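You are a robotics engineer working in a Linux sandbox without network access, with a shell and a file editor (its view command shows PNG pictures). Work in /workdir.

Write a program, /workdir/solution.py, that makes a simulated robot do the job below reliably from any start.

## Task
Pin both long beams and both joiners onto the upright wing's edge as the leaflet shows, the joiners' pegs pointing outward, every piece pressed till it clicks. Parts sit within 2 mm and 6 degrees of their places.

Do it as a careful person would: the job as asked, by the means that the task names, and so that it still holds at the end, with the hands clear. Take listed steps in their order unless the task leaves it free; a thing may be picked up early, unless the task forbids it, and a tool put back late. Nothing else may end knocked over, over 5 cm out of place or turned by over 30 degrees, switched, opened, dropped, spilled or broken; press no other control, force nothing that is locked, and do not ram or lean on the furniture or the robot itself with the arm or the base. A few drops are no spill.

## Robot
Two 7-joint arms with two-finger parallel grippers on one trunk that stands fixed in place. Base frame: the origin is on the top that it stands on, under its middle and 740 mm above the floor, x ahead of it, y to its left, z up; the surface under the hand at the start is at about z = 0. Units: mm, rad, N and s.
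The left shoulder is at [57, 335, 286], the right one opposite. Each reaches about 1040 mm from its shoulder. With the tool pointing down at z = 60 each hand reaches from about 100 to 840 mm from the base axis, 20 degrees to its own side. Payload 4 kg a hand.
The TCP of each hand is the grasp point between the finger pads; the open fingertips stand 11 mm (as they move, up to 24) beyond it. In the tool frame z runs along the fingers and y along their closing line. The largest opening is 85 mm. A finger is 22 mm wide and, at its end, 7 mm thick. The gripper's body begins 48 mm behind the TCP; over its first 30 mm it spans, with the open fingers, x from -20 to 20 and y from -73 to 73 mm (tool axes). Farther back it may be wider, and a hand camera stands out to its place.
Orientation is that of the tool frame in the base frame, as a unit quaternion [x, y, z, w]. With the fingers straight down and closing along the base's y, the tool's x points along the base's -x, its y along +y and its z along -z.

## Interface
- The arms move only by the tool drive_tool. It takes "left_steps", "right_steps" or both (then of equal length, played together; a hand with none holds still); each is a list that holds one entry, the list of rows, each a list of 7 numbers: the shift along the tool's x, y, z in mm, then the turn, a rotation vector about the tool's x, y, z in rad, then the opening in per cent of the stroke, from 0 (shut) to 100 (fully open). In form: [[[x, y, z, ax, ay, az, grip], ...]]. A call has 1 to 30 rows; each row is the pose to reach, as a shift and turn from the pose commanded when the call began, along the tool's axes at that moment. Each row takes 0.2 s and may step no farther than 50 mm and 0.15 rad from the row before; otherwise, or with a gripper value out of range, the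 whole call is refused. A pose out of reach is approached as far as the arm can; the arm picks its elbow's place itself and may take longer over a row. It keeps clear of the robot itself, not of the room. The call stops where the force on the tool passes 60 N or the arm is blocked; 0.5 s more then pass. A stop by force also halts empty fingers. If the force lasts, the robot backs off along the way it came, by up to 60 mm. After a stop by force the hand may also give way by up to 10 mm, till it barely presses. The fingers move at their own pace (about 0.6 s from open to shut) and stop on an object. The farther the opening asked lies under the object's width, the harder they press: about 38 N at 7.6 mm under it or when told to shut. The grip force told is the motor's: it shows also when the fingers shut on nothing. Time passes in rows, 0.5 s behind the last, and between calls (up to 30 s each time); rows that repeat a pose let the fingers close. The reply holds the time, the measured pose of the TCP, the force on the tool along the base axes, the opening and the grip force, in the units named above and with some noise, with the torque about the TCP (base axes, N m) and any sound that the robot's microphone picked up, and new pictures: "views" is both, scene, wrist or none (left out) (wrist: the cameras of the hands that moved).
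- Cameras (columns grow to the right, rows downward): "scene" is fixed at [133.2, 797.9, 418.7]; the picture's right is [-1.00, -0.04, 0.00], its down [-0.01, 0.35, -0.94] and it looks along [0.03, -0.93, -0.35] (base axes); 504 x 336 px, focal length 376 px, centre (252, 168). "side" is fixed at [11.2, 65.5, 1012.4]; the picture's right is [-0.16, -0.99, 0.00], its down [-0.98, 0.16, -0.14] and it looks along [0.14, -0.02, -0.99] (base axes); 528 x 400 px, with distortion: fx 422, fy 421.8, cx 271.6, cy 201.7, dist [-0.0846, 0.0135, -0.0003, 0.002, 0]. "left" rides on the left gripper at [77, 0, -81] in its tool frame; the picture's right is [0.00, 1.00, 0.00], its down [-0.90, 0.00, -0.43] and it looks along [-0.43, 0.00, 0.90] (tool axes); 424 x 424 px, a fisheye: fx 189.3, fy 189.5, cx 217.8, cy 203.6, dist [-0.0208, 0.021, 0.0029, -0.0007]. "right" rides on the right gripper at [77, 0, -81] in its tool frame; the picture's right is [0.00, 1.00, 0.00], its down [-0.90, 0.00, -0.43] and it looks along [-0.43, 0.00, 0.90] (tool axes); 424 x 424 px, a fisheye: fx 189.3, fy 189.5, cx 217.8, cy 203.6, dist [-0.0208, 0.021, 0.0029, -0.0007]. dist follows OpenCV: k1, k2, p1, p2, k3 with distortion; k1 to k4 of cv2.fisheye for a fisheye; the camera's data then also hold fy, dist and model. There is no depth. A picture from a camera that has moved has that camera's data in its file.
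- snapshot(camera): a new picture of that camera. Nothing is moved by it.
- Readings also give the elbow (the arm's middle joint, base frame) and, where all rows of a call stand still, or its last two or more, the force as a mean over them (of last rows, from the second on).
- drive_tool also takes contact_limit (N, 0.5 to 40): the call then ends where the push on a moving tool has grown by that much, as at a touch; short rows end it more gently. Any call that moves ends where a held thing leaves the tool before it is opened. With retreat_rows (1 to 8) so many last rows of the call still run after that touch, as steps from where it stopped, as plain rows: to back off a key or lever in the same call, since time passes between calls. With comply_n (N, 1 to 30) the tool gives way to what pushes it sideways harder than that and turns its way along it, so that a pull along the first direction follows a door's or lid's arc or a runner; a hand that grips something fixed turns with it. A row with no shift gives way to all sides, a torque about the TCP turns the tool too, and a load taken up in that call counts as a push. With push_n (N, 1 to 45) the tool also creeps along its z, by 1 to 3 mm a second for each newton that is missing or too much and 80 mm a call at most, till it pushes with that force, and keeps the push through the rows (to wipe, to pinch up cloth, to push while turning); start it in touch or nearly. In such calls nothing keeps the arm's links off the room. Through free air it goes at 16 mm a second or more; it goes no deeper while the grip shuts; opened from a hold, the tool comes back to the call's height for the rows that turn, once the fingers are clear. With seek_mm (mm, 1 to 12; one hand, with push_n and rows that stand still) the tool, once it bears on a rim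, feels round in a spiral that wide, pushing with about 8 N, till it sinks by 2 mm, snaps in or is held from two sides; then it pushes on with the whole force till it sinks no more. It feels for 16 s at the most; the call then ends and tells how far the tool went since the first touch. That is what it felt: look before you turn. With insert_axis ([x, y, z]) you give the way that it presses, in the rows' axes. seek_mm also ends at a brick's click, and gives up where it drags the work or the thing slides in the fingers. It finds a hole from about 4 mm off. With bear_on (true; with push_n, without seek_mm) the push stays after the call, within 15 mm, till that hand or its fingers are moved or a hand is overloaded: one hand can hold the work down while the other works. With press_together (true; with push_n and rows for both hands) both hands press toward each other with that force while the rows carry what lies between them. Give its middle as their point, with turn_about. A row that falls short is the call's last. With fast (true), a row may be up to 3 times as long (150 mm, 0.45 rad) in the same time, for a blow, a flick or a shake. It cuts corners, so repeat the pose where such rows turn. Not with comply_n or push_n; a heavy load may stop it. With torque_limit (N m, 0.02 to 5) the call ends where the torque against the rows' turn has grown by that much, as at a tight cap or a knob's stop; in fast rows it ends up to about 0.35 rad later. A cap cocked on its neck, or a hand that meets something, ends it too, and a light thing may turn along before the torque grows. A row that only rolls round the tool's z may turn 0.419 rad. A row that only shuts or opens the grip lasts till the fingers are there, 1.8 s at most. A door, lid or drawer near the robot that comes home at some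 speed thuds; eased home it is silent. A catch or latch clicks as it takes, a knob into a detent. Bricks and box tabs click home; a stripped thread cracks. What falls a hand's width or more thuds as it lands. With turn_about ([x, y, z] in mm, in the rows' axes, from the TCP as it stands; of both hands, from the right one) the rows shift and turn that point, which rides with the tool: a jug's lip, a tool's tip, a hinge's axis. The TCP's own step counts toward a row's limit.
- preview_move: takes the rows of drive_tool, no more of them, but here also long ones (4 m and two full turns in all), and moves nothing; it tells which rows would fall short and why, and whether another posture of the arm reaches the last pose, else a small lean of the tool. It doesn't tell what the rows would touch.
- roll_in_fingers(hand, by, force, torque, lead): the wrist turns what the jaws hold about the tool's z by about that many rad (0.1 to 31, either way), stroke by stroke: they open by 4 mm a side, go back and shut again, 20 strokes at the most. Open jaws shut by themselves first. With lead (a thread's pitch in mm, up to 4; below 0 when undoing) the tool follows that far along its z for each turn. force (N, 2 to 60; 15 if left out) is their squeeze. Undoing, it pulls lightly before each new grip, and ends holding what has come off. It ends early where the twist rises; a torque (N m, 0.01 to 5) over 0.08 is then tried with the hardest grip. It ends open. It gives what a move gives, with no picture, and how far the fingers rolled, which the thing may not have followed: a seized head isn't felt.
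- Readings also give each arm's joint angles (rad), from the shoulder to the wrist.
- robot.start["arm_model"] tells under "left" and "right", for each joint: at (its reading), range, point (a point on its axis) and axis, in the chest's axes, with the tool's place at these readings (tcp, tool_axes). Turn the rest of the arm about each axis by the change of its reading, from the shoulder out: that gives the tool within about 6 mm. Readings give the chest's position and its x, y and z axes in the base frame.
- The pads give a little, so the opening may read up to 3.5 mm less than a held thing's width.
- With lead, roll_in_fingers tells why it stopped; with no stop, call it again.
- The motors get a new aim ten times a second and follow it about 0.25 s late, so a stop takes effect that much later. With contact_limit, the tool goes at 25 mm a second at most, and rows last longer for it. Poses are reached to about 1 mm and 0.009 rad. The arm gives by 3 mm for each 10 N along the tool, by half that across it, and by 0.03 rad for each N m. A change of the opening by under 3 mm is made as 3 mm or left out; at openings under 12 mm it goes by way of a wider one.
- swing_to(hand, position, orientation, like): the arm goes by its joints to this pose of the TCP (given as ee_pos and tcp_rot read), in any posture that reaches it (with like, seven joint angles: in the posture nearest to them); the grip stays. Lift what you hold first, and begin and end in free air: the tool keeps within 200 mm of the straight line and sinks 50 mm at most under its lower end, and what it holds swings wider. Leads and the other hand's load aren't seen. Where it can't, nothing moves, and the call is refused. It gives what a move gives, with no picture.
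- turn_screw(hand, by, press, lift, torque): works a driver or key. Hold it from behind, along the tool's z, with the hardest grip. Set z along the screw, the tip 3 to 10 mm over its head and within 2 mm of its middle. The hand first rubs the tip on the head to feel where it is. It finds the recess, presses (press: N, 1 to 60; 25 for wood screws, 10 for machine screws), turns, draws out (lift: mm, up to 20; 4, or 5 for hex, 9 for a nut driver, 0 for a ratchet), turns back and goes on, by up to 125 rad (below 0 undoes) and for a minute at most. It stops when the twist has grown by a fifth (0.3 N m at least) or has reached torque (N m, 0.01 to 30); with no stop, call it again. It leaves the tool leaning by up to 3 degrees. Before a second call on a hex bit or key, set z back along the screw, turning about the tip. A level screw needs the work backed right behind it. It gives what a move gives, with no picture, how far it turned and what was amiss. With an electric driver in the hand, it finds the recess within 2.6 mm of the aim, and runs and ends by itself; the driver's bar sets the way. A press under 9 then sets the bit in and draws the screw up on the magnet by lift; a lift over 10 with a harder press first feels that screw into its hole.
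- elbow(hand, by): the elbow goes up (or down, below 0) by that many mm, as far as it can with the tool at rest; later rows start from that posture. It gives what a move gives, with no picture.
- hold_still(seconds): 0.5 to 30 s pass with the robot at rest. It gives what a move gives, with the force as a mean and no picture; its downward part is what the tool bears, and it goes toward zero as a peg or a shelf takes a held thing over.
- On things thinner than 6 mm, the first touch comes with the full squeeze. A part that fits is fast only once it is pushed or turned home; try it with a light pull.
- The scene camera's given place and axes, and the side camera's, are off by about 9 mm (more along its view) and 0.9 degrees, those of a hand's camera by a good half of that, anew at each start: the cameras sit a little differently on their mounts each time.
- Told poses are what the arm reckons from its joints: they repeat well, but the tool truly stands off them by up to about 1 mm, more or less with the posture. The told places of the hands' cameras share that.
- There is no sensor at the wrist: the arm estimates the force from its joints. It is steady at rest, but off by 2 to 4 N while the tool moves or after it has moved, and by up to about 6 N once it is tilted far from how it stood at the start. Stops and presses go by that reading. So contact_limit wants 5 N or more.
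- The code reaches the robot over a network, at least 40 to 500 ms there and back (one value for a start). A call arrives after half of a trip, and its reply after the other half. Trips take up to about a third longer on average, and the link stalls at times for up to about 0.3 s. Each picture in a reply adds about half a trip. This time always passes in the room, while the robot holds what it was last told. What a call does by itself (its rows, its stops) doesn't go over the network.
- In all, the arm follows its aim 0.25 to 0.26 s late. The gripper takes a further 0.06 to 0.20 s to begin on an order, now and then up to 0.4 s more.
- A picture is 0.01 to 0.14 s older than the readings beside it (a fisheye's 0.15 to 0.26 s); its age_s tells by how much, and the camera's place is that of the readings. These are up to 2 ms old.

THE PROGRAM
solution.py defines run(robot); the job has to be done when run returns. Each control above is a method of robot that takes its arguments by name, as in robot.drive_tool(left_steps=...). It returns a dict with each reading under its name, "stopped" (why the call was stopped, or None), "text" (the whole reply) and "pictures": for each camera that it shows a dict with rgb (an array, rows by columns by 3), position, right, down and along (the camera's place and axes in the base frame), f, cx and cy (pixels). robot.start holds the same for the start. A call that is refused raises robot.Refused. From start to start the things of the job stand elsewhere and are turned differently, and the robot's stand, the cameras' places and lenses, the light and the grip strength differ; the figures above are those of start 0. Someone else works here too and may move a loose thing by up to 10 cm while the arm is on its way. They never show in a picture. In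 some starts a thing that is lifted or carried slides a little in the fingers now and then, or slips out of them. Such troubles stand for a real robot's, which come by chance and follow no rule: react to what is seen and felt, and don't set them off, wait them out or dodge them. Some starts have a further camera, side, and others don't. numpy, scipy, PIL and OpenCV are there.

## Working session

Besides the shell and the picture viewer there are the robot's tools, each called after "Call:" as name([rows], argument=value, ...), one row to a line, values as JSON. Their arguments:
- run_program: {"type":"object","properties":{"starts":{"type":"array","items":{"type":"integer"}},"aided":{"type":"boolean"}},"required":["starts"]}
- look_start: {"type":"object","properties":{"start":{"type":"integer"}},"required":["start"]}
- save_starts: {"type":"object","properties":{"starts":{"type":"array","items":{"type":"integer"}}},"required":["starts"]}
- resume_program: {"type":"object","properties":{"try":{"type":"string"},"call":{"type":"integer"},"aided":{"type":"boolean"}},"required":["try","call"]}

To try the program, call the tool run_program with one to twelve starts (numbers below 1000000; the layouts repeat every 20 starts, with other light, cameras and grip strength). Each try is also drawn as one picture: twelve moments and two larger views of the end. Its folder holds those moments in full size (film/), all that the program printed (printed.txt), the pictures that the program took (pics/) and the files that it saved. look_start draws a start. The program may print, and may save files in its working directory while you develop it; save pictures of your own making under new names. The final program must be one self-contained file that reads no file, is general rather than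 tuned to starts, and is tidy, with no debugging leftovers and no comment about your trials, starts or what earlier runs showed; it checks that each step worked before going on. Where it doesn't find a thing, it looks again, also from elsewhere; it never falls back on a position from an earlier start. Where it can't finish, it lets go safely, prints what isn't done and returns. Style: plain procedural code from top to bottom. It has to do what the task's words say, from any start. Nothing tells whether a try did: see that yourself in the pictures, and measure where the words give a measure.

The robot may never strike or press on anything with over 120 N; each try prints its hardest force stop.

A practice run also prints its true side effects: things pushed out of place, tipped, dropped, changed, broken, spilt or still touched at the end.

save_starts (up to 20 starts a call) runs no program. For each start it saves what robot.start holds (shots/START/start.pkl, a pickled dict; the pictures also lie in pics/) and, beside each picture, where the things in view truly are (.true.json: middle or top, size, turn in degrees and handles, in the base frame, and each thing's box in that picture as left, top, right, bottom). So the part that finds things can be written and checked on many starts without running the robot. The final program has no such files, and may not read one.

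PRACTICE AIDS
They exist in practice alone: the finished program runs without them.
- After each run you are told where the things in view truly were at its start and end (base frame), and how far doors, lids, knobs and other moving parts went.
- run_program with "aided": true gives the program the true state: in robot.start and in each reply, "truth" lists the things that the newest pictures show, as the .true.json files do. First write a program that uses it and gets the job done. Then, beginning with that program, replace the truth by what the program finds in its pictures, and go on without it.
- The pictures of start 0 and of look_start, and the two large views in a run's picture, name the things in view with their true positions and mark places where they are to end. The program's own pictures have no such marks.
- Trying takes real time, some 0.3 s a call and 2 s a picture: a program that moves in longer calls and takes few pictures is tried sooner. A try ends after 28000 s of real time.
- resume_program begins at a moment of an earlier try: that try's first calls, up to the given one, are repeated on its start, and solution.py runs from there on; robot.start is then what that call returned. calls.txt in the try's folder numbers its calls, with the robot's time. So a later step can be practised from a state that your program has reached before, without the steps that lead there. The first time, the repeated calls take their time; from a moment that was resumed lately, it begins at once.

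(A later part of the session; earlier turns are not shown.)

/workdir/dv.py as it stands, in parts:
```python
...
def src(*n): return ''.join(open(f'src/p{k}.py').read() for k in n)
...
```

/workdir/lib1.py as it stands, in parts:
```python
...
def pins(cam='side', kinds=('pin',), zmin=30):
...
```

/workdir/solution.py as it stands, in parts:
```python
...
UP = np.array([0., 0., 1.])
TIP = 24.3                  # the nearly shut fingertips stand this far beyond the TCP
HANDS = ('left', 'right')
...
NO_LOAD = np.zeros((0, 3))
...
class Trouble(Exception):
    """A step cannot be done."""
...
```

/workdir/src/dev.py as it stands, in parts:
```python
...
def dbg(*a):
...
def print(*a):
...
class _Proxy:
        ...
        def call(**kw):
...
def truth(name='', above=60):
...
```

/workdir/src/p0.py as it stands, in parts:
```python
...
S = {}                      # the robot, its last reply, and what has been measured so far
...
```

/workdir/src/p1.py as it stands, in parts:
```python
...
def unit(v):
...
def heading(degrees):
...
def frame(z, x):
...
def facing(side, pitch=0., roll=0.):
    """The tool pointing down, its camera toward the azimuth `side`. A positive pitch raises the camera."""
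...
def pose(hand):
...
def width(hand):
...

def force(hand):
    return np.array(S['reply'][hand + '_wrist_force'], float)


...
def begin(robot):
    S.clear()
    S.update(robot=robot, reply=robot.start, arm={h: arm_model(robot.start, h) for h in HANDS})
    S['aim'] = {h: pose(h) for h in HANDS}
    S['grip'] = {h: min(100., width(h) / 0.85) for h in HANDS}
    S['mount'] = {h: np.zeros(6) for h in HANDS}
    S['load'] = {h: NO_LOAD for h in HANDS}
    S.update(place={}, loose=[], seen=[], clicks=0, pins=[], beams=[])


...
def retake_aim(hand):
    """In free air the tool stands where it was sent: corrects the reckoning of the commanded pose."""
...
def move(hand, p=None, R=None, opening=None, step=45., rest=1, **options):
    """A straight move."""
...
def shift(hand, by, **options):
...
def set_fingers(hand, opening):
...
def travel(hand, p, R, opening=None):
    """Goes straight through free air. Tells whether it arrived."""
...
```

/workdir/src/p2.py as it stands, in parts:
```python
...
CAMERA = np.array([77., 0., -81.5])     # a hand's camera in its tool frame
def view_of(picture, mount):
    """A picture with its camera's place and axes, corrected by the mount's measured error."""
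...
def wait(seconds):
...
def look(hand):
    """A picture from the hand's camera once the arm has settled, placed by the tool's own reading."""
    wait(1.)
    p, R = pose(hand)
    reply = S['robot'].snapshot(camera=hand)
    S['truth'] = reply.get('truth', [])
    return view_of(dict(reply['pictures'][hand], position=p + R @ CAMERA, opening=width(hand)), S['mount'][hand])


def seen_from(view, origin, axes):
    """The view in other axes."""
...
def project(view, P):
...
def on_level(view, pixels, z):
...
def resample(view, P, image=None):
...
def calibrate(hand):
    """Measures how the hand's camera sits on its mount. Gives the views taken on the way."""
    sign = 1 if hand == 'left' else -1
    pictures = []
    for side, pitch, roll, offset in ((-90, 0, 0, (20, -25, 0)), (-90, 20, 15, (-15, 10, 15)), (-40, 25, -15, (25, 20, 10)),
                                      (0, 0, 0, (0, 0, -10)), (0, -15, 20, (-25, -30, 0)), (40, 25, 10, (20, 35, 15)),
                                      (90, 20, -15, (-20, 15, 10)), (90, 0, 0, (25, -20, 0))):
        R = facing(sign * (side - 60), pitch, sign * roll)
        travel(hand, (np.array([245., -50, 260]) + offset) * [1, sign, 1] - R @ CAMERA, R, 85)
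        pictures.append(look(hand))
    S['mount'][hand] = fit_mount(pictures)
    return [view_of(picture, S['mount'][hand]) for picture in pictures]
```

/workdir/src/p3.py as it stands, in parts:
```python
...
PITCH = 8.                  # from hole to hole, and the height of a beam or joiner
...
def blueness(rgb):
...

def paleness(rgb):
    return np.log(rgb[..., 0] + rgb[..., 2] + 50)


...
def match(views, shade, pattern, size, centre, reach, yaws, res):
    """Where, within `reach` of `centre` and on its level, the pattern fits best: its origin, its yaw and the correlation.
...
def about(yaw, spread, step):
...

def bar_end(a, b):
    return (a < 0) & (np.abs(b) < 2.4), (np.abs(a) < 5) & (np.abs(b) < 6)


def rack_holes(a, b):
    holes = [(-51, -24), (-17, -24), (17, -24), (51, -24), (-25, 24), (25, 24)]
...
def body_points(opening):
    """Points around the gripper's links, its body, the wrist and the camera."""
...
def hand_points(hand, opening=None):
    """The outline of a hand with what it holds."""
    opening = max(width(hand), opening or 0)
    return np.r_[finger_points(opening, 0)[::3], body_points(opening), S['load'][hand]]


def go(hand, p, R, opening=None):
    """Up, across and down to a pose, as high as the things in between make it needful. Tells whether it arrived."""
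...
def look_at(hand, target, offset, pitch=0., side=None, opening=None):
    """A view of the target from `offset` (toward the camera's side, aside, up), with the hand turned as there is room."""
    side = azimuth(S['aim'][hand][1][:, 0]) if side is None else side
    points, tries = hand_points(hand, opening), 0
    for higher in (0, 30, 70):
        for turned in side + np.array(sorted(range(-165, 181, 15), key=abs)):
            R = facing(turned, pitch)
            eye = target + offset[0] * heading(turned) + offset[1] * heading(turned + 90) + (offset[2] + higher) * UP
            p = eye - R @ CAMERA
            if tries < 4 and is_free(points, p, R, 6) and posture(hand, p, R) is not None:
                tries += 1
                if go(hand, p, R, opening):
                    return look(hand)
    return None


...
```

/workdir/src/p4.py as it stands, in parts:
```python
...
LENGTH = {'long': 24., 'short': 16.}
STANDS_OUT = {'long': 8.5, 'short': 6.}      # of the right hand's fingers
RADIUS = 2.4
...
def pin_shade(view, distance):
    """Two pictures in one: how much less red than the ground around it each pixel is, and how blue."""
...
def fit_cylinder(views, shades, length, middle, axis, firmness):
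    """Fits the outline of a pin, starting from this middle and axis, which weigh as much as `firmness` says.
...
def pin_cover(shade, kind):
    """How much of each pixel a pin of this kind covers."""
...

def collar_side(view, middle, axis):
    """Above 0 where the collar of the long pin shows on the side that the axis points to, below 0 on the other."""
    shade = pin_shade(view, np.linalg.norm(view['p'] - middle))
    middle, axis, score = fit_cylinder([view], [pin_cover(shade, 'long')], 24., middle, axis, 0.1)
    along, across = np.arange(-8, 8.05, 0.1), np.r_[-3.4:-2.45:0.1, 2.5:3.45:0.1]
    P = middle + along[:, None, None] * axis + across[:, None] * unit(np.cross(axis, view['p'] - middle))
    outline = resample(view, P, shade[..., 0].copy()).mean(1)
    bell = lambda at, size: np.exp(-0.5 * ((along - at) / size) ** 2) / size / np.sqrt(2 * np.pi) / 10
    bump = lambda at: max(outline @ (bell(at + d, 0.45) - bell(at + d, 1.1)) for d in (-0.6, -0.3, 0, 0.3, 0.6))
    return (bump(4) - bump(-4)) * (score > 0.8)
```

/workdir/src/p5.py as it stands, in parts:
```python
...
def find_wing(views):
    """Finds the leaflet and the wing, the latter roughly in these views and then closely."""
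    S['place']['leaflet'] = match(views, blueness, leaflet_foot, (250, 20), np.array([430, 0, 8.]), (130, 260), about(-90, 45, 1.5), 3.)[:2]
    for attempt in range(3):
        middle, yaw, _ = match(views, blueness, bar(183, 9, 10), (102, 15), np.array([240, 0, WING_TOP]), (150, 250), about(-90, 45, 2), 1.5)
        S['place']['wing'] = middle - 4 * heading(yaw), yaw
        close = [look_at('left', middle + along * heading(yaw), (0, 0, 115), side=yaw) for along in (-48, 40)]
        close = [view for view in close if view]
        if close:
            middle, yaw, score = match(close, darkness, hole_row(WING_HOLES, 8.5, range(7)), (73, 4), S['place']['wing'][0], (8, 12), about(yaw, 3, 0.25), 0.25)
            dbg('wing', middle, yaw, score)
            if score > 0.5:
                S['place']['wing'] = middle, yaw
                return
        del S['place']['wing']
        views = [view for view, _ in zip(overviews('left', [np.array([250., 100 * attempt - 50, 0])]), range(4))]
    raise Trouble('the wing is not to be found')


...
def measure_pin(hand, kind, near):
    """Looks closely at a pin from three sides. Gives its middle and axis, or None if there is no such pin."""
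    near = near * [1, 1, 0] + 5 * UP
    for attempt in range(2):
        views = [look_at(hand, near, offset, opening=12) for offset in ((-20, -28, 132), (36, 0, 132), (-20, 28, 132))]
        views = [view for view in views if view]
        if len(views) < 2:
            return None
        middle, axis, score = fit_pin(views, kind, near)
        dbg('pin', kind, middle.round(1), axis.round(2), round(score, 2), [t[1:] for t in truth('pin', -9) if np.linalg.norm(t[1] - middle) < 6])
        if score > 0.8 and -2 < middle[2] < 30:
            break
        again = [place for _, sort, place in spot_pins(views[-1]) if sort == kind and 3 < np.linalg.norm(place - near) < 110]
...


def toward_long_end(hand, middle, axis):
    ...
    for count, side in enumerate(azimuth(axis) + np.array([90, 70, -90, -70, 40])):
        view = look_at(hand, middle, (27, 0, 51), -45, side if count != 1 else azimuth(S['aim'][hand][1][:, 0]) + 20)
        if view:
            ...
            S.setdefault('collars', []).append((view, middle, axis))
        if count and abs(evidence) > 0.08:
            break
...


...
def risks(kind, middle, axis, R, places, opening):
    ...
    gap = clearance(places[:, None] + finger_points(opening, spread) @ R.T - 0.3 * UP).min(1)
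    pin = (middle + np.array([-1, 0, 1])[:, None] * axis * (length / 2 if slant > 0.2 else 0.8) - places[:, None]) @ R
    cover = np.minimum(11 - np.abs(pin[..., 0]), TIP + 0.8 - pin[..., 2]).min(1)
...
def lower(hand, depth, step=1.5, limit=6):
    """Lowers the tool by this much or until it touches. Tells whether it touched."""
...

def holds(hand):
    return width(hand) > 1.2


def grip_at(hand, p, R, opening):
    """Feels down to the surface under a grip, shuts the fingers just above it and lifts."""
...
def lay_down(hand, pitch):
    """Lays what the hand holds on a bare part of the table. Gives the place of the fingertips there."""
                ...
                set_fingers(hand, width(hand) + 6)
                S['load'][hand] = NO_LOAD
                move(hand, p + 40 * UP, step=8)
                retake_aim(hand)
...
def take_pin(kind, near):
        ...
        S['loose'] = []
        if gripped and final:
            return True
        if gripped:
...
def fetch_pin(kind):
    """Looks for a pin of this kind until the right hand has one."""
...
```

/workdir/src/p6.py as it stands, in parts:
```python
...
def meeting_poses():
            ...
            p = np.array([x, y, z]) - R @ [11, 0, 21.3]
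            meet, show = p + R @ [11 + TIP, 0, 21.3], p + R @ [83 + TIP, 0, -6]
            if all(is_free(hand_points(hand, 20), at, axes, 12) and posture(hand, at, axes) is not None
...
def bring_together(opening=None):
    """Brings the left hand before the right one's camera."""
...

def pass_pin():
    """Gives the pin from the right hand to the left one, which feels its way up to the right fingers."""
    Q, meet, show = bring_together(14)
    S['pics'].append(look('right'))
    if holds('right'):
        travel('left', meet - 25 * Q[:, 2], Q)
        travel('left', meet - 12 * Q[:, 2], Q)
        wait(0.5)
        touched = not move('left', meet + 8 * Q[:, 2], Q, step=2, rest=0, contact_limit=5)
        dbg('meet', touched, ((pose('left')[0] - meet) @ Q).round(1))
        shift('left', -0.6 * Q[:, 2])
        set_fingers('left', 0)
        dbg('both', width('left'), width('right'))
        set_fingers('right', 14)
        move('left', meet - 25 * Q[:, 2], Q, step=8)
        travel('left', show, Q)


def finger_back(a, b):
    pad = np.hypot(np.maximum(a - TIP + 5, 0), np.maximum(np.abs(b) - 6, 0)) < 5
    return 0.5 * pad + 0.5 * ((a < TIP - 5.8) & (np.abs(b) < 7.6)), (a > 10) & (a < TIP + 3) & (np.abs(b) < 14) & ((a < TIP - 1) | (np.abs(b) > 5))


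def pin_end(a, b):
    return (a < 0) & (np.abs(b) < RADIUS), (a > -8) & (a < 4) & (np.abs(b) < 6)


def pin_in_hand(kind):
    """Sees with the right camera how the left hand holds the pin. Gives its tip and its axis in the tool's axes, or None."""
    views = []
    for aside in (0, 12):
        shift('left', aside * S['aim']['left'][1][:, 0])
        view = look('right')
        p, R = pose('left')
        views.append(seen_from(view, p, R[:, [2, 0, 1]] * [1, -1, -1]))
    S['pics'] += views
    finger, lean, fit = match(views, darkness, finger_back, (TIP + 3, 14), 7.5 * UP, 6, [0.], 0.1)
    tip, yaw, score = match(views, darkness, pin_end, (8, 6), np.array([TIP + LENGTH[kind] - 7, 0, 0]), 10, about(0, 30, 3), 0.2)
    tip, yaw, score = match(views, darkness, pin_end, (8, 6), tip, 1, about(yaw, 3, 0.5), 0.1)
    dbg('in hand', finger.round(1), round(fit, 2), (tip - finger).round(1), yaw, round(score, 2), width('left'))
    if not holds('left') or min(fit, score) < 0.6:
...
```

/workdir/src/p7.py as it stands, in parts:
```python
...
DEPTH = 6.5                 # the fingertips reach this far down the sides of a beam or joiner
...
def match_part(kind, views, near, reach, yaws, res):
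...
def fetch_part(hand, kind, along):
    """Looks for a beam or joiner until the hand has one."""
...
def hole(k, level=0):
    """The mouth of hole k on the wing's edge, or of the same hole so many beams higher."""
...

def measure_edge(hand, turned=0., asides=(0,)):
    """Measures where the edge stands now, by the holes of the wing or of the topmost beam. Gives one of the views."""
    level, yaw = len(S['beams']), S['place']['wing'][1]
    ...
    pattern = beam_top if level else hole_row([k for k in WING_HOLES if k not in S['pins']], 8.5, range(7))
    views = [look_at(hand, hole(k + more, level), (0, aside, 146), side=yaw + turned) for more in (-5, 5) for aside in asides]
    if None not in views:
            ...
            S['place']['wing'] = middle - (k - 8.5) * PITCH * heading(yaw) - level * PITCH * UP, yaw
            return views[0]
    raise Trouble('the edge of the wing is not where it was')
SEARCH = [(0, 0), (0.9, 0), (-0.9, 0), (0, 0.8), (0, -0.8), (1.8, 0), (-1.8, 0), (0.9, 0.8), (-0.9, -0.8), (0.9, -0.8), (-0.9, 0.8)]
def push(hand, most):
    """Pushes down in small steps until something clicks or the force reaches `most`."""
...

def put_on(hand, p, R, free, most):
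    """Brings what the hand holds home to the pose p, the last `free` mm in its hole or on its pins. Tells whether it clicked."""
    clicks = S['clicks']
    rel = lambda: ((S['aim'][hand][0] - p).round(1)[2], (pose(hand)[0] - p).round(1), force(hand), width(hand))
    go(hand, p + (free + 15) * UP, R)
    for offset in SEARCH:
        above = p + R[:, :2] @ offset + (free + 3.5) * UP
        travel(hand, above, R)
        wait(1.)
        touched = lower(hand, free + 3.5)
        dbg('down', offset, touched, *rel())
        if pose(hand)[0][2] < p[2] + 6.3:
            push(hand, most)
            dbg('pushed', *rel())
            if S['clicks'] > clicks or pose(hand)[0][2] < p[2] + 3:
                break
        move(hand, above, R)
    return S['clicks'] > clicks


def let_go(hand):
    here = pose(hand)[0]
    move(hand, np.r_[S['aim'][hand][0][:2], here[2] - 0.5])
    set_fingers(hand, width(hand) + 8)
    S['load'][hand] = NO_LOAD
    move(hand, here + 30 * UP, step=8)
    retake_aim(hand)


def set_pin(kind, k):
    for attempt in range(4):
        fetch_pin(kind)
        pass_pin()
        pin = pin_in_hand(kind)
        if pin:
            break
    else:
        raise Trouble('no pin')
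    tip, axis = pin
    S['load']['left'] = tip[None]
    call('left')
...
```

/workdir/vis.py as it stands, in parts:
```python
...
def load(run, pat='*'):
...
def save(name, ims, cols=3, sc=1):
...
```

View /workdir/tmp/a.png

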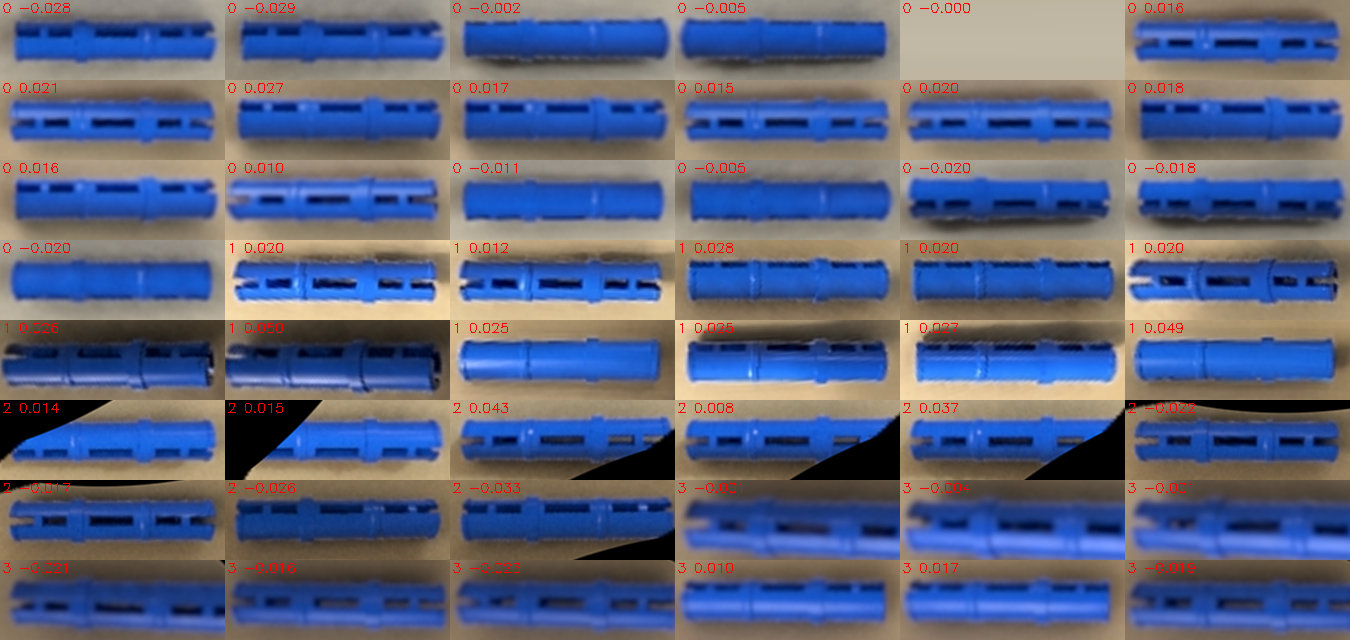

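```bash
cd /workdir && ls runs/02[0-3]*/V.pkl; cat > t5.py <<'E'
from dv import *
exec(src(0,1,2,3,4,5,6,7))
def collar2(view, middle, axis, show=None):
    shade = pin_shade(view, np.linalg.norm(view['p'] - middle))
    m0=middle
    for _ in range(3):
        middle, axis, score = fit_cylinder([view], [pin_cover(shade, 'long')], 24., middle, axis, 0.03)
    along, across = np.arange(-8, 8.05, 0.1), np.arange(-4.5, 4.55, 0.05)
    P = middle + along[:, None, None] * axis + across[:, None] * unit(np.cross(axis, view['p'] - middle))
    red = resample(view, P, np.log(view['rgb'][..., 0] + 40.).astype(np.float32))
    if show is not None: show.append(resample(view,P).transpose(1,0,2)[::2])
    total = 0
    for half in (red[:, 90:], red[:, 90::-1]):
        slope = np.maximum(np.gradient(cv2.GaussianBlur(half, (0, 0), 1.5), axis=1), 0)
        typical = 36 + np.median(slope, 0)[36:66].argmax()
        band = slope[:, typical - 10:typical + 22] ** 2 + 1e-9
        total = total + band @ np.arange(band.shape[1]) * 0.05 / band.sum(1)
    bell = lambda at, size: np.exp(-0.5 * ((along - at) / size) ** 2) / size / np.sqrt(2 * np.pi) / 10
    bump = lambda at: max(total @ (bell(at + d, 0.4) - bell(at + d, 1.3)) for d in (-0.6, -0.3, 0, 0.3, 0.6))
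    return bump(4), bump(-4), score, middle-m0
ims=[]
for s in (0,1,2,3):
    C=pickle.load(open(f'runs/029_start{s}/V.pkl','rb'))[1]
    S.update(pickle.load(open(sorted(glob.glob(f'runs/029_start{s}/ck_*.pkl'))[0],'rb'))[0])
    last=None
    for view,middle,axis in C:
        if last is None or np.any(last!=middle): print(); print(s,'f',round(view['f']),end=' ')
        last=middle
        a,b,sc,d=collar2(view,middle,axis,ims)
        print('| %.2f %.2f (%.2f %.0f)'%(a,b,sc,np.linalg.norm(d)),end=' ')
save('tmp/a.png',ims,8,1)
E
python3 t5.py
```

```text
runs/023_start9/V.pkl

0 f 189 | 0.14 0.32 (0.99 2) | 0.16 0.35 (0.99 2) | 0.04 0.14 (0.98 1) | 0.04 0.22 (0.98 2) | 0.00 0.01 (0.00 300) 
0 f 189 | 0.29 0.05 (0.96 2) | 0.27 0.05 (0.97 2) | 0.32 0.19 (0.99 2) | 0.34 0.20 (0.99 2) 
0 f 189 | 0.26 0.07 (0.97 1) | 0.24 0.08 (0.96 2) | 0.35 0.18 (0.99 2) | 0.32 0.20 (0.99 2) | 0.25 0.09 (0.94 3) 
0 f 189 | 0.02 0.23 (0.99 1) | 0.08 0.23 (0.99 1) | 0.09 0.15 (0.98 1) | 0.08 0.20 (0.98 1) | 0.05 0.23 (0.99 1) 
1 f 189 | 0.26 0.04 (0.97 1) | 0.26 0.09 (0.97 1) | 0.33 0.13 (0.98 0) | 0.33 0.11 (0.98 1) | 0.28 0.11 (0.96 2) 
1 f 189 | 0.26 0.05 (0.92 6) | 0.11 0.00 (0.90 9) | 0.31 0.08 (0.96 1) 
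1 f 189 | 0.31 0.08 (0.98 1) | 0.27 0.11 (0.98 1) | 0.32 -0.04 (0.97 1) 
2 f 189 | 0.36 0.12 (0.98 1) | 0.35 0.07 (0.98 1) | 0.33 0.10 (0.97 2) | 0.13 0.10 (0.97 2) | 0.31 0.11 (0.98 2) 
2 f 189 | 0.07 0.29 (0.98 1) | 0.11 0.29 (0.97 1) | 0.19 0.39 (0.98 1) | 0.17 0.34 (0.98 3) 
3 f 189 | -0.02 0.19 (0.92 20) | -0.02 0.20 (0.90 21) | -0.00 0.16 (0.91 21) | -0.01 0.21 (0.96 10) 
3 f 189 | 0.18 0.10 (0.96 4) | 0.24 0.09 (0.96 7) | 0.28 0.12 (0.92 1) | 0.30 0.07 (0.91 1) | 0.08 0.07 (0.95 8) 
```

```bash
cd /workdir && sed -i 's/for _ in range(3):/for _ in range(1):/; s/24., middle, axis, 0.03)/24., middle, axis, 1.)/' t5.py && python3 t5.py
```

```text
0 f 189 | 0.14 0.33 (0.99 2) | 0.16 0.35 (0.99 2) | 0.04 0.17 (0.98 1) | 0.04 0.23 (0.98 1) | -0.01 0.01 (0.00 37) 
0 f 189 | 0.29 0.05 (0.96 2) | 0.27 0.05 (0.97 2) | 0.32 0.19 (0.99 2) | 0.33 0.19 (0.99 2) 
0 f 189 | 0.27 0.07 (0.97 1) | 0.25 0.08 (0.96 1) | 0.35 0.19 (0.99 1) | 0.31 0.19 (0.99 1) | 0.25 0.09 (0.94 3) 
0 f 189 | 0.02 0.23 (0.99 1) | 0.08 0.23 (0.99 1) | 0.09 0.15 (0.98 1) | 0.09 0.20 (0.99 1) | 0.05 0.22 (0.99 1) 
1 f 189 | 0.26 0.04 (0.97 1) | 0.28 0.10 (0.97 1) | 0.33 0.13 (0.98 0) | 0.33 0.11 (0.98 0) | 0.27 0.11 (0.97 1) 
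1 f 189 | 0.20 0.09 (0.93 4) | 0.19 -0.02 (0.91 6) | 0.31 0.07 (0.96 1) 
1 f 189 | 0.31 0.08 (0.98 1) | 0.27 0.11 (0.98 1) | 0.32 -0.03 (0.97 0) 
2 f 189 | 0.37 0.14 (0.98 1) | 0.35 0.15 (0.98 1) | 0.32 0.10 (0.97 1) | 0.09 0.10 (0.98 1) | 0.28 0.10 (0.98 1) 
2 f 189 | 0.07 0.30 (0.98 1) | 0.10 0.30 (0.97 1) | 0.18 0.38 (0.98 1) | 0.18 0.32 (0.98 1) 
3 f 189 | 0.00 0.17 (0.93 13) | 0.10 0.19 (0.90 4) | 0.08 0.18 (0.90 5) | 0.12 0.15 (0.96 5) 
3 f 189 | 0.16 0.10 (0.96 3) | 0.23 0.10 (0.96 5) | 0.28 0.12 (0.92 1) | 0.30 0.07 (0.92 1) | 0.15 0.07 (0.96 6) 
```

```bash
cd /workdir && cat > t6.py <<'E'
from dv import *
exec(src(0,1,2,3,4,5,6,7))
ims=[]
for s,ks in ((3,(0,3,4)),(2,(0,))):
    C=pickle.load(open(f'runs/029_start{s}/V.pkl','rb'))[1]
    print(pickle.load(open(sorted(glob.glob(f'runs/029_start{s}/ck_*.pkl'))[0],'rb'))[0]['mount'])
    for k in ks:
        view,m,a=C[k]
        cov=pin_cover(pin_shade(view,55),'long')
        im=view['rgb'].copy()
        for q in project(view,m+np.array([-12,0,12])[:,None]*a): cv2.circle(im,tuple(int(round(c)) for c in q),2,(255,0,0),-1)
        ims+= [im[:170,90:340],255*cov[:170,90:340]]
        print(view['cx'],view['cy'])
save('tmp/a.png',ims,4,1.4)
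E
python3 t6.py
```

```text
{'left': array([ 1.03,  0.49, -8.28, -0.01,  0.  ,  0.01]), 'right': array([-2.84,  3.  ,  8.28, -0.  ,  0.  ,  0.  ])}
217.8 203.6
217.8 203.6
217.8 203.6
{'left': array([ 4.06,  0.04,  0.02,  0.  ,  0.  , -0.  ]), 'right': array([ 5.17, -1.91, 16.52, -0.01,  0.  , -0.01])}
217.8 203.6
```

View /workdir/tmp/a.png

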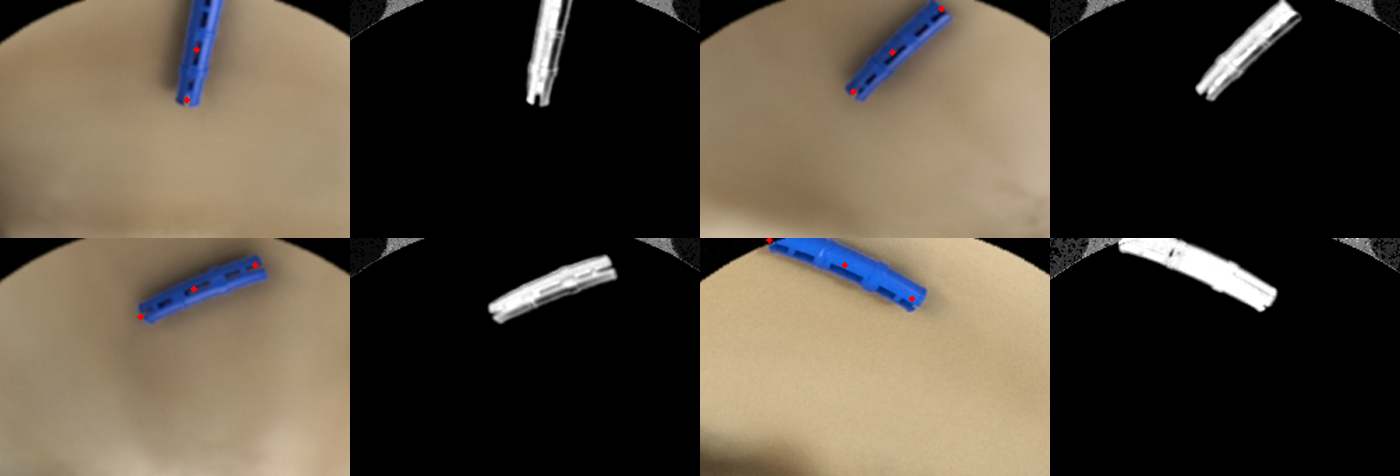

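```bash
cd /workdir && python3 - <<'E'
def sub(f,*pairs):
    s=open(f).read()
    for a,b in pairs:
        assert a in s,(f,a)
        s=s.replace(a,b)
    open(f,'w').write(s)
s=open('src/p4.py').read()
s=s[:s.index('def collar_side')]+'''def collar_side(view, middle, axis):
    """By how many mm the long pin's outline bulges more on the side that the axis points to than on the other."""
    cover = np.clip(blueness(view['rgb'].astype(np.float32)) / 0.5, 0, 1)
    for _ in range(2):
        middle, axis, score = fit_cylinder([view], [cover], 24., middle, axis, 0.5)
    along, across = np.arange(-80, 81) * 0.1, np.arange(91) * 0.05
    outline = 0.
    for outward in np.array([[1], [-1]]) * unit(np.cross(axis, view['p'] - middle)):
        red = resample(view, middle + along[:, None, None] * axis + across[:, None] * outward, np.log(view['rgb'][..., 0] + np.float32(40)))
        slope = np.maximum(np.gradient(cv2.GaussianBlur(red, (0, 0), 1.5), axis=1), 0)
        edge = 36 + np.median(slope, 0)[36:66].argmax()
        band = slope[:, edge - 10:edge + 22] ** 2 + 1e-9
        outline = outline + band @ across[:32] / band.sum(1)
    bell = lambda at, size: np.exp(-0.5 * ((along - at) / size) ** 2) / size / np.sqrt(2 * np.pi) / 10
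    bulge = lambda at: max(outline @ (bell(at + d, 0.4) - bell(at + d, 1.3)) for d in (-0.6, -0.3, 0, 0.3, 0.6))
    return np.clip(bulge(4) - bulge(-4), -0.25, 0.25) * (score > 0.8)
'''
s=s.replace("STANDS_OUT = {'long': 8.5, 'short': 6.} ","STANDS_OUT = {'long': 11., 'short': 6.} ")
open('src/p4.py','w').write(s)
sub('src/p2.py',('''    S['truth'] = reply.get('truth', [])
    return view_of(dict(reply['pictures'][hand], position=p + R @ CAMERA, opening=width(hand)), S['mount'][hand])''','''    S['truth'] = reply.get('truth', [])
    return view_of(dict(reply['pictures'][hand], position=p + R @ CAMERA, opening=width(hand), tool=(p, R)), S['mount'][hand])'''),
('''    return [view_of(picture, S['mount'][hand]) for picture in pictures]
''','''    views = [view_of(picture, S['mount'][hand]) for picture in pictures]
    S['eye'][hand] = seen_from(views[-1], *views[-1]['tool'])['p']
    return views
'''))
sub('src/p1.py',("S.update(place={},","S.update(eye={}, place={},"),
('''def force(hand):''','''def holds(hand):
    return S['grip'][hand] == 0 and width(hand) > 1.2


def force(hand):'''))
sub('src/p3.py',("p = eye - R @ CAMERA","p = eye - R @ S['eye'][hand]"),
("body_points(opening), S['load'][hand]]","body_points(opening), S['load'][hand] if holds(hand) else NO_LOAD]"),
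("def paleness(rgb):\n    return np.log(rgb[..., 0] + rgb[..., 2] + 50)","def coolness(rgb):\n    return -np.log(rgb[..., 0] + 25)"),
('''def bar_end(a, b):
    return (a < 0) & (np.abs(b) < 2.4), (np.abs(a) < 5) & (np.abs(b) < 6)


''',''))
sub('src/p5.py',('''def holds(hand):
    return width(hand) > 1.2


''',''),
("if score > 0.8 and -2 < middle[2] < 30:","if score > 0.72 and -2 < middle[2] < 50:"),
("(27, 0, 51), -45","(29, 0, 44), -45"),("abs(evidence) > 0.08","abs(evidence) > 0.3"),
("(length / 2 if slant > 0.2 else 0.8)","(length / 2 if slant > 0.2 else length / 2 - 7.2)"),
("""        if gripped and final:
            return True""","""        if gripped and final and (kind == 'short' or width('right') > 5.4):
            return True"""),
("                S['load'][hand] = NO_LOAD\n",""),
)
s=open('src/p6.py').read()
s=s[:s.index('def pass_pin')].replace("p + R @ [83 + TIP, 0, -6]","p + R @ (S['eye']['right'] + [TIP, 0, 75])")+'''def pass_pin():
    """Gives the pin from the right hand to the left one, which feels its way up to the right fingers."""
    Q, meet, show = bring_together(14)
    S['pics'].append(look('right'))
    if holds('right'):
        travel('left', meet - 25 * Q[:, 2], Q)
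        travel('left', meet - 14 * Q[:, 2], Q)
        wait(0.5)
        touched = not move('left', meet + 8 * Q[:, 2], Q, step=2, rest=0, contact_limit=5)
        dbg('meet', touched, ((pose('left')[0] - meet) @ Q).round(1))
        shift('left', -0.6 * Q[:, 2])
        set_fingers('left', 0)
        dbg('both', width('left'), width('right'))
        set_fingers('right' if 4 < width('left') < 7 else 'left', 14)
        move('left', meet - 25 * Q[:, 2], Q, step=8)
        travel('left', show, Q)


def finger_end(a, b):
    beyond = np.hypot(np.maximum(a + 5, 0), np.maximum(np.abs(b) - 6, 0)) - 5
    return beyond < 0, (a > -14) & (np.abs(beyond) < 2.6) & (np.abs(b) > 4.5)


def pin_end(a, b):
    return (a < 0) & (np.abs(b) < RADIUS), (a > -8) & (a < 4) & (np.abs(b) < 6)


def pin_in_hand(kind):
    """Sees with the right camera how the left hand holds the pin: its tip and axis in the tool's axes, or None if that is of no use."""
    views = []
    for aside in (-6, 12):
        shift('left', aside * S['aim']['left'][1][:, 0])
        view = look('right')
        p, R = pose('left')
        views.append(seen_from(view, p, R[:, [2, 0, 1]] * [1, -1, -1]))
    S['pics'] += views
    finger, _, fit = match(views, coolness, finger_end, (14, 14), np.array([TIP, 0, 6]), (3, 6), [0.], 0.1)
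    tip, yaw, score = match(views, coolness, pin_end, (8, 6), finger * [1, 1, 0] + [LENGTH[kind] - 7, 0, 0], 10, about(0, 30, 3), 0.2)
    tip, yaw, score = match(views, coolness, pin_end, (8, 6), tip, 1, about(yaw, 3, 0.5), 0.1)
    dbg('in hand', (finger - [TIP, 0, 0]).round(1)[:2], round(fit, 2), (tip - finger).round(1)[:2], yaw, round(score, 2), width('left'))
    out, aside = (tip - finger)[:2]
    if holds('left') and score > 0.7 and out > 8.3 and abs(yaw) < 15:
        return np.array([-aside, 0, TIP + out]), np.array([-heading(yaw)[1], 0, heading(yaw)[0]])
    return None
'''
open('src/p6.py','w').write(s)

s=open('src/p7.py').read()
s=s.replace("for more in (-5, 5) for aside in asides]","for more in (5, -5) for aside in asides]").replace("return views[0]","return views[-1]").replace("Gives one of the views.","Gives the last view.")
s=s.replace("def measure_edge(hand, turned=0., asides=(0,)):","def measure_edge(hand, asides=(0,)):").replace("side=yaw + turned)","side=yaw)")
s=s[:s.index('def put_on')]+'''def put_on(hand, p, R, free, most):
    """Brings what the hand holds home to the pose p, the last `free` mm in its hole or on its pins.

    Tells whether it went in or on; the clicks are counted apart."""
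    clicks, rim = S['clicks'], p[2] + PITCH - 0.3
    rel = lambda: ((S['aim'][hand][0] - p).round(1)[2], (pose(hand)[0] - p).round(1), force(hand), width(hand))
    for offset in SEARCH:
        above = p + R[:, :2] @ offset + (free + 4) * UP
        if not ((offset != (0, 0) or go(hand, above + 12 * UP, R)) and travel(hand, above, R) and holds(hand)):
            return False
        wait(1.)
        touched = lower(hand, free + 4)
        dbg('down', offset, touched, *rel())
        height = pose(hand)[0][2]
        if height < rim - 1.3:
            push(hand, most)
            dbg('pushed', *rel())
            if S['clicks'] > clicks or pose(hand)[0][2] < p[2] + 3:
                return True
        rim = max(rim, min(height, p[2] + PITCH + 2))
        move(hand, above, R)
    return False


def let_go(hand):
    here = pose(hand)[0]
    move(hand, np.r_[S['aim'][hand][0][:2], here[2] - 0.5])
    set_fingers(hand, width(hand) + 8)
    move(hand, here + 30 * UP, step=8)
    retake_aim(hand)


def slid(view, shade, ends):
    """How far a thing between the fingers, with these outermost points in the tool's axes, shows from where it should."""
    p, R = view['tool']
    view = seen_from(dict(view, opening=999), p, R * [1, -1, -1])
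    near, far = on_level(view, project(view, np.array(ends) * [1, -1, -1]), -TIP)
    pattern = lambda a, b: (np.abs(a) < (far - near)[0] / 2, (np.abs(a) < (far - near)[0] / 2 + 5) & (np.abs(b) < 1.3))
    middle, _, score = match([view], shade, pattern, (20, 2), (near + far) / 2, (10, 0.4), [0.], 0.2)
    dbg('slid', (middle - (near + far) / 2).round(1), round(score, 2))
    S['pics'].append(view)
    return 0


def set_pin(kind, k):
    clicks = S['clicks']
    for attempt in range(8):
        if holds('left'):
            bring_together()
        else:
            fetch_pin(kind)
            pass_pin()
        pin = pin_in_hand(kind) if holds('left') else None
        if pin is None:
            for hand in HANDS:
                if holds(hand):
                    call(hand)
                    lay_down(hand, 35 * (hand == 'left'))
            continue
        tip, axis = pin
        S['load']['left'] = tip[None]
        call('left')
        view = measure_edge('left')
        if holds('left') and slid(view, coolness, [tip - LENGTH[kind] * axis - [RADIUS, 0, 0], tip + [RADIUS, 0, 0]]) < 2:
            R = facing(S['place']['wing'][1]) @ frame(axis, np.array([1., 0, 0])).T
            if put_on('left', hole(k, len(S['beams']) - 1) - R @ tip, R, 8, 18):
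                break
    else:
        raise Trouble('the pin does not go in')
    let_go('left')
    if S['clicks'] == clicks: raise Trouble('no click')
    S['pins'].append(k)


def set_beam(first, grip):
    hand, clicks = 'left', S['clicks']
    fetch_part(hand, 'beam', (grip - first - 7) * PITCH)
    view = measure_edge(hand, asides=(-15, 15))
    p, R = view['tool']
    view = seen_from(view, p, R * [1, -1, -1])
    S['pics'].append(view)
    for dz in (-4, 4, 0):
        middle, yaw, score = match_part('beam', [view], np.array([(first + 7 - grip) * PITCH, 0, DEPTH - TIP + dz]), (7, 1), [0.], 0.15)
        dbg('in hand', middle.round(1), round(yaw, 1), round(score, 2), [(R.T @ (t[1] - p)).round(1) for t in truth('beam', 125)])
    R = facing(S['place']['wing'][1])
    p = hole(first + 7, len(S['beams']) + 1) - R @ (middle * [1, 0, -1])
    if not put_on(hand, p, R, 16 if first == 0 else 8, 30): raise Trouble('not on')
    let_go(hand)
    if S['clicks'] == clicks: raise Trouble('no click')
    S['beams'].append(first + 7)


def set_joiner(k, level, turned):
    hand, clicks = 'left', S['clicks']
    fetch_part(hand, 'joiner', 0)
    slid(measure_edge(hand), redness, [(-3.7, 0, TIP - DEPTH), (12, 0, TIP)])
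    dbg('in hand', [(pose(hand)[1].T @ (t[1] - pose(hand)[0])).round(1) for t in truth('joiner', 125)])
    if not put_on(hand, hole(k, level + 1) + (TIP - DEPTH) * UP, facing(S['place']['wing'][1] + turned), 16 - 8 * level, 24): raise Trouble('not on')
    let_go(hand)
    if S['clicks'] == clicks: raise Trouble('no click')
'''
open('src/p7.py','w').write(s)
E
cat > t5.py <<'E'
from dv import *
exec(src(0,1,2,3,4,5,6,7))
for s in (0,1,2,3):
    V,C=pickle.load(open(f'runs/029_start{s}/V.pkl','rb'))
    S.update(pickle.load(open(sorted(glob.glob(f'runs/029_start{s}/ck_*.pkl'))[0],'rb'))[0])
    print(s,[round(float(collar_side(*c)),2) for c in C])
    V=[v for v in V if abs(v['p'][2]-70)<15 and abs(v['p'][1])<20]
    print([ (lambda m:(m[0][:2].round(1).tolist(),round(float(m[2]),2)))(match(V[k:k+2], coolness, finger_end, (14, 14), np.array([TIP, 0, 6]), (3, 6), [0.], 0.1)) for k in range(0,len(V),2)])
E
python3 t5.py; cat src/p[0-7].py ex17.py src/dev.py > solution.py
```

```text
0 [-0.19, -0.17, -0.14, -0.17, 0.0, 0.23, 0.21, 0.13, 0.12, 0.19, 0.16, 0.14, 0.12, 0.14, -0.2, -0.15, -0.18, -0.15, -0.17]
[([26.4, 0.9], 0.81), ([26.6, 0.8], 0.8), ([26.7, 1.0], 0.81), ([26.3, 1.3], 0.8)]
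1 [0.24, 0.18, 0.21, 0.22, 0.16, 0.17, 0.14, 0.23, 0.23, 0.16, 0.25]
[([24.9, 1.7], 0.78), ([25.0, 1.7], 0.75), ([24.1, 1.3], 0.79), ([25.1, 1.3], 0.76), ([24.5, 1.7], 0.76), ([24.6, 1.5], 0.8), ([24.6, 1.8], 0.77)]
2 [0.23, 0.23, 0.22, 0.02, 0.17, -0.22, -0.19, -0.19, -0.14]
[([27.3, -0.4], 0.72), ([27.3, -0.7], 0.76), ([21.3, -0.8], 0.74), ([27.2, -0.2], 0.72), ([21.3, -0.9], 0.71), ([27.0, -0.2], 0.74)]
3 [-0.16, -0.15, -0.13, -0.16, 0.16, 0.12, 0.16, 0.23, 0.09]
[([26.8, 0.4], 0.83), ([26.4, 0.5], 0.84)]
```

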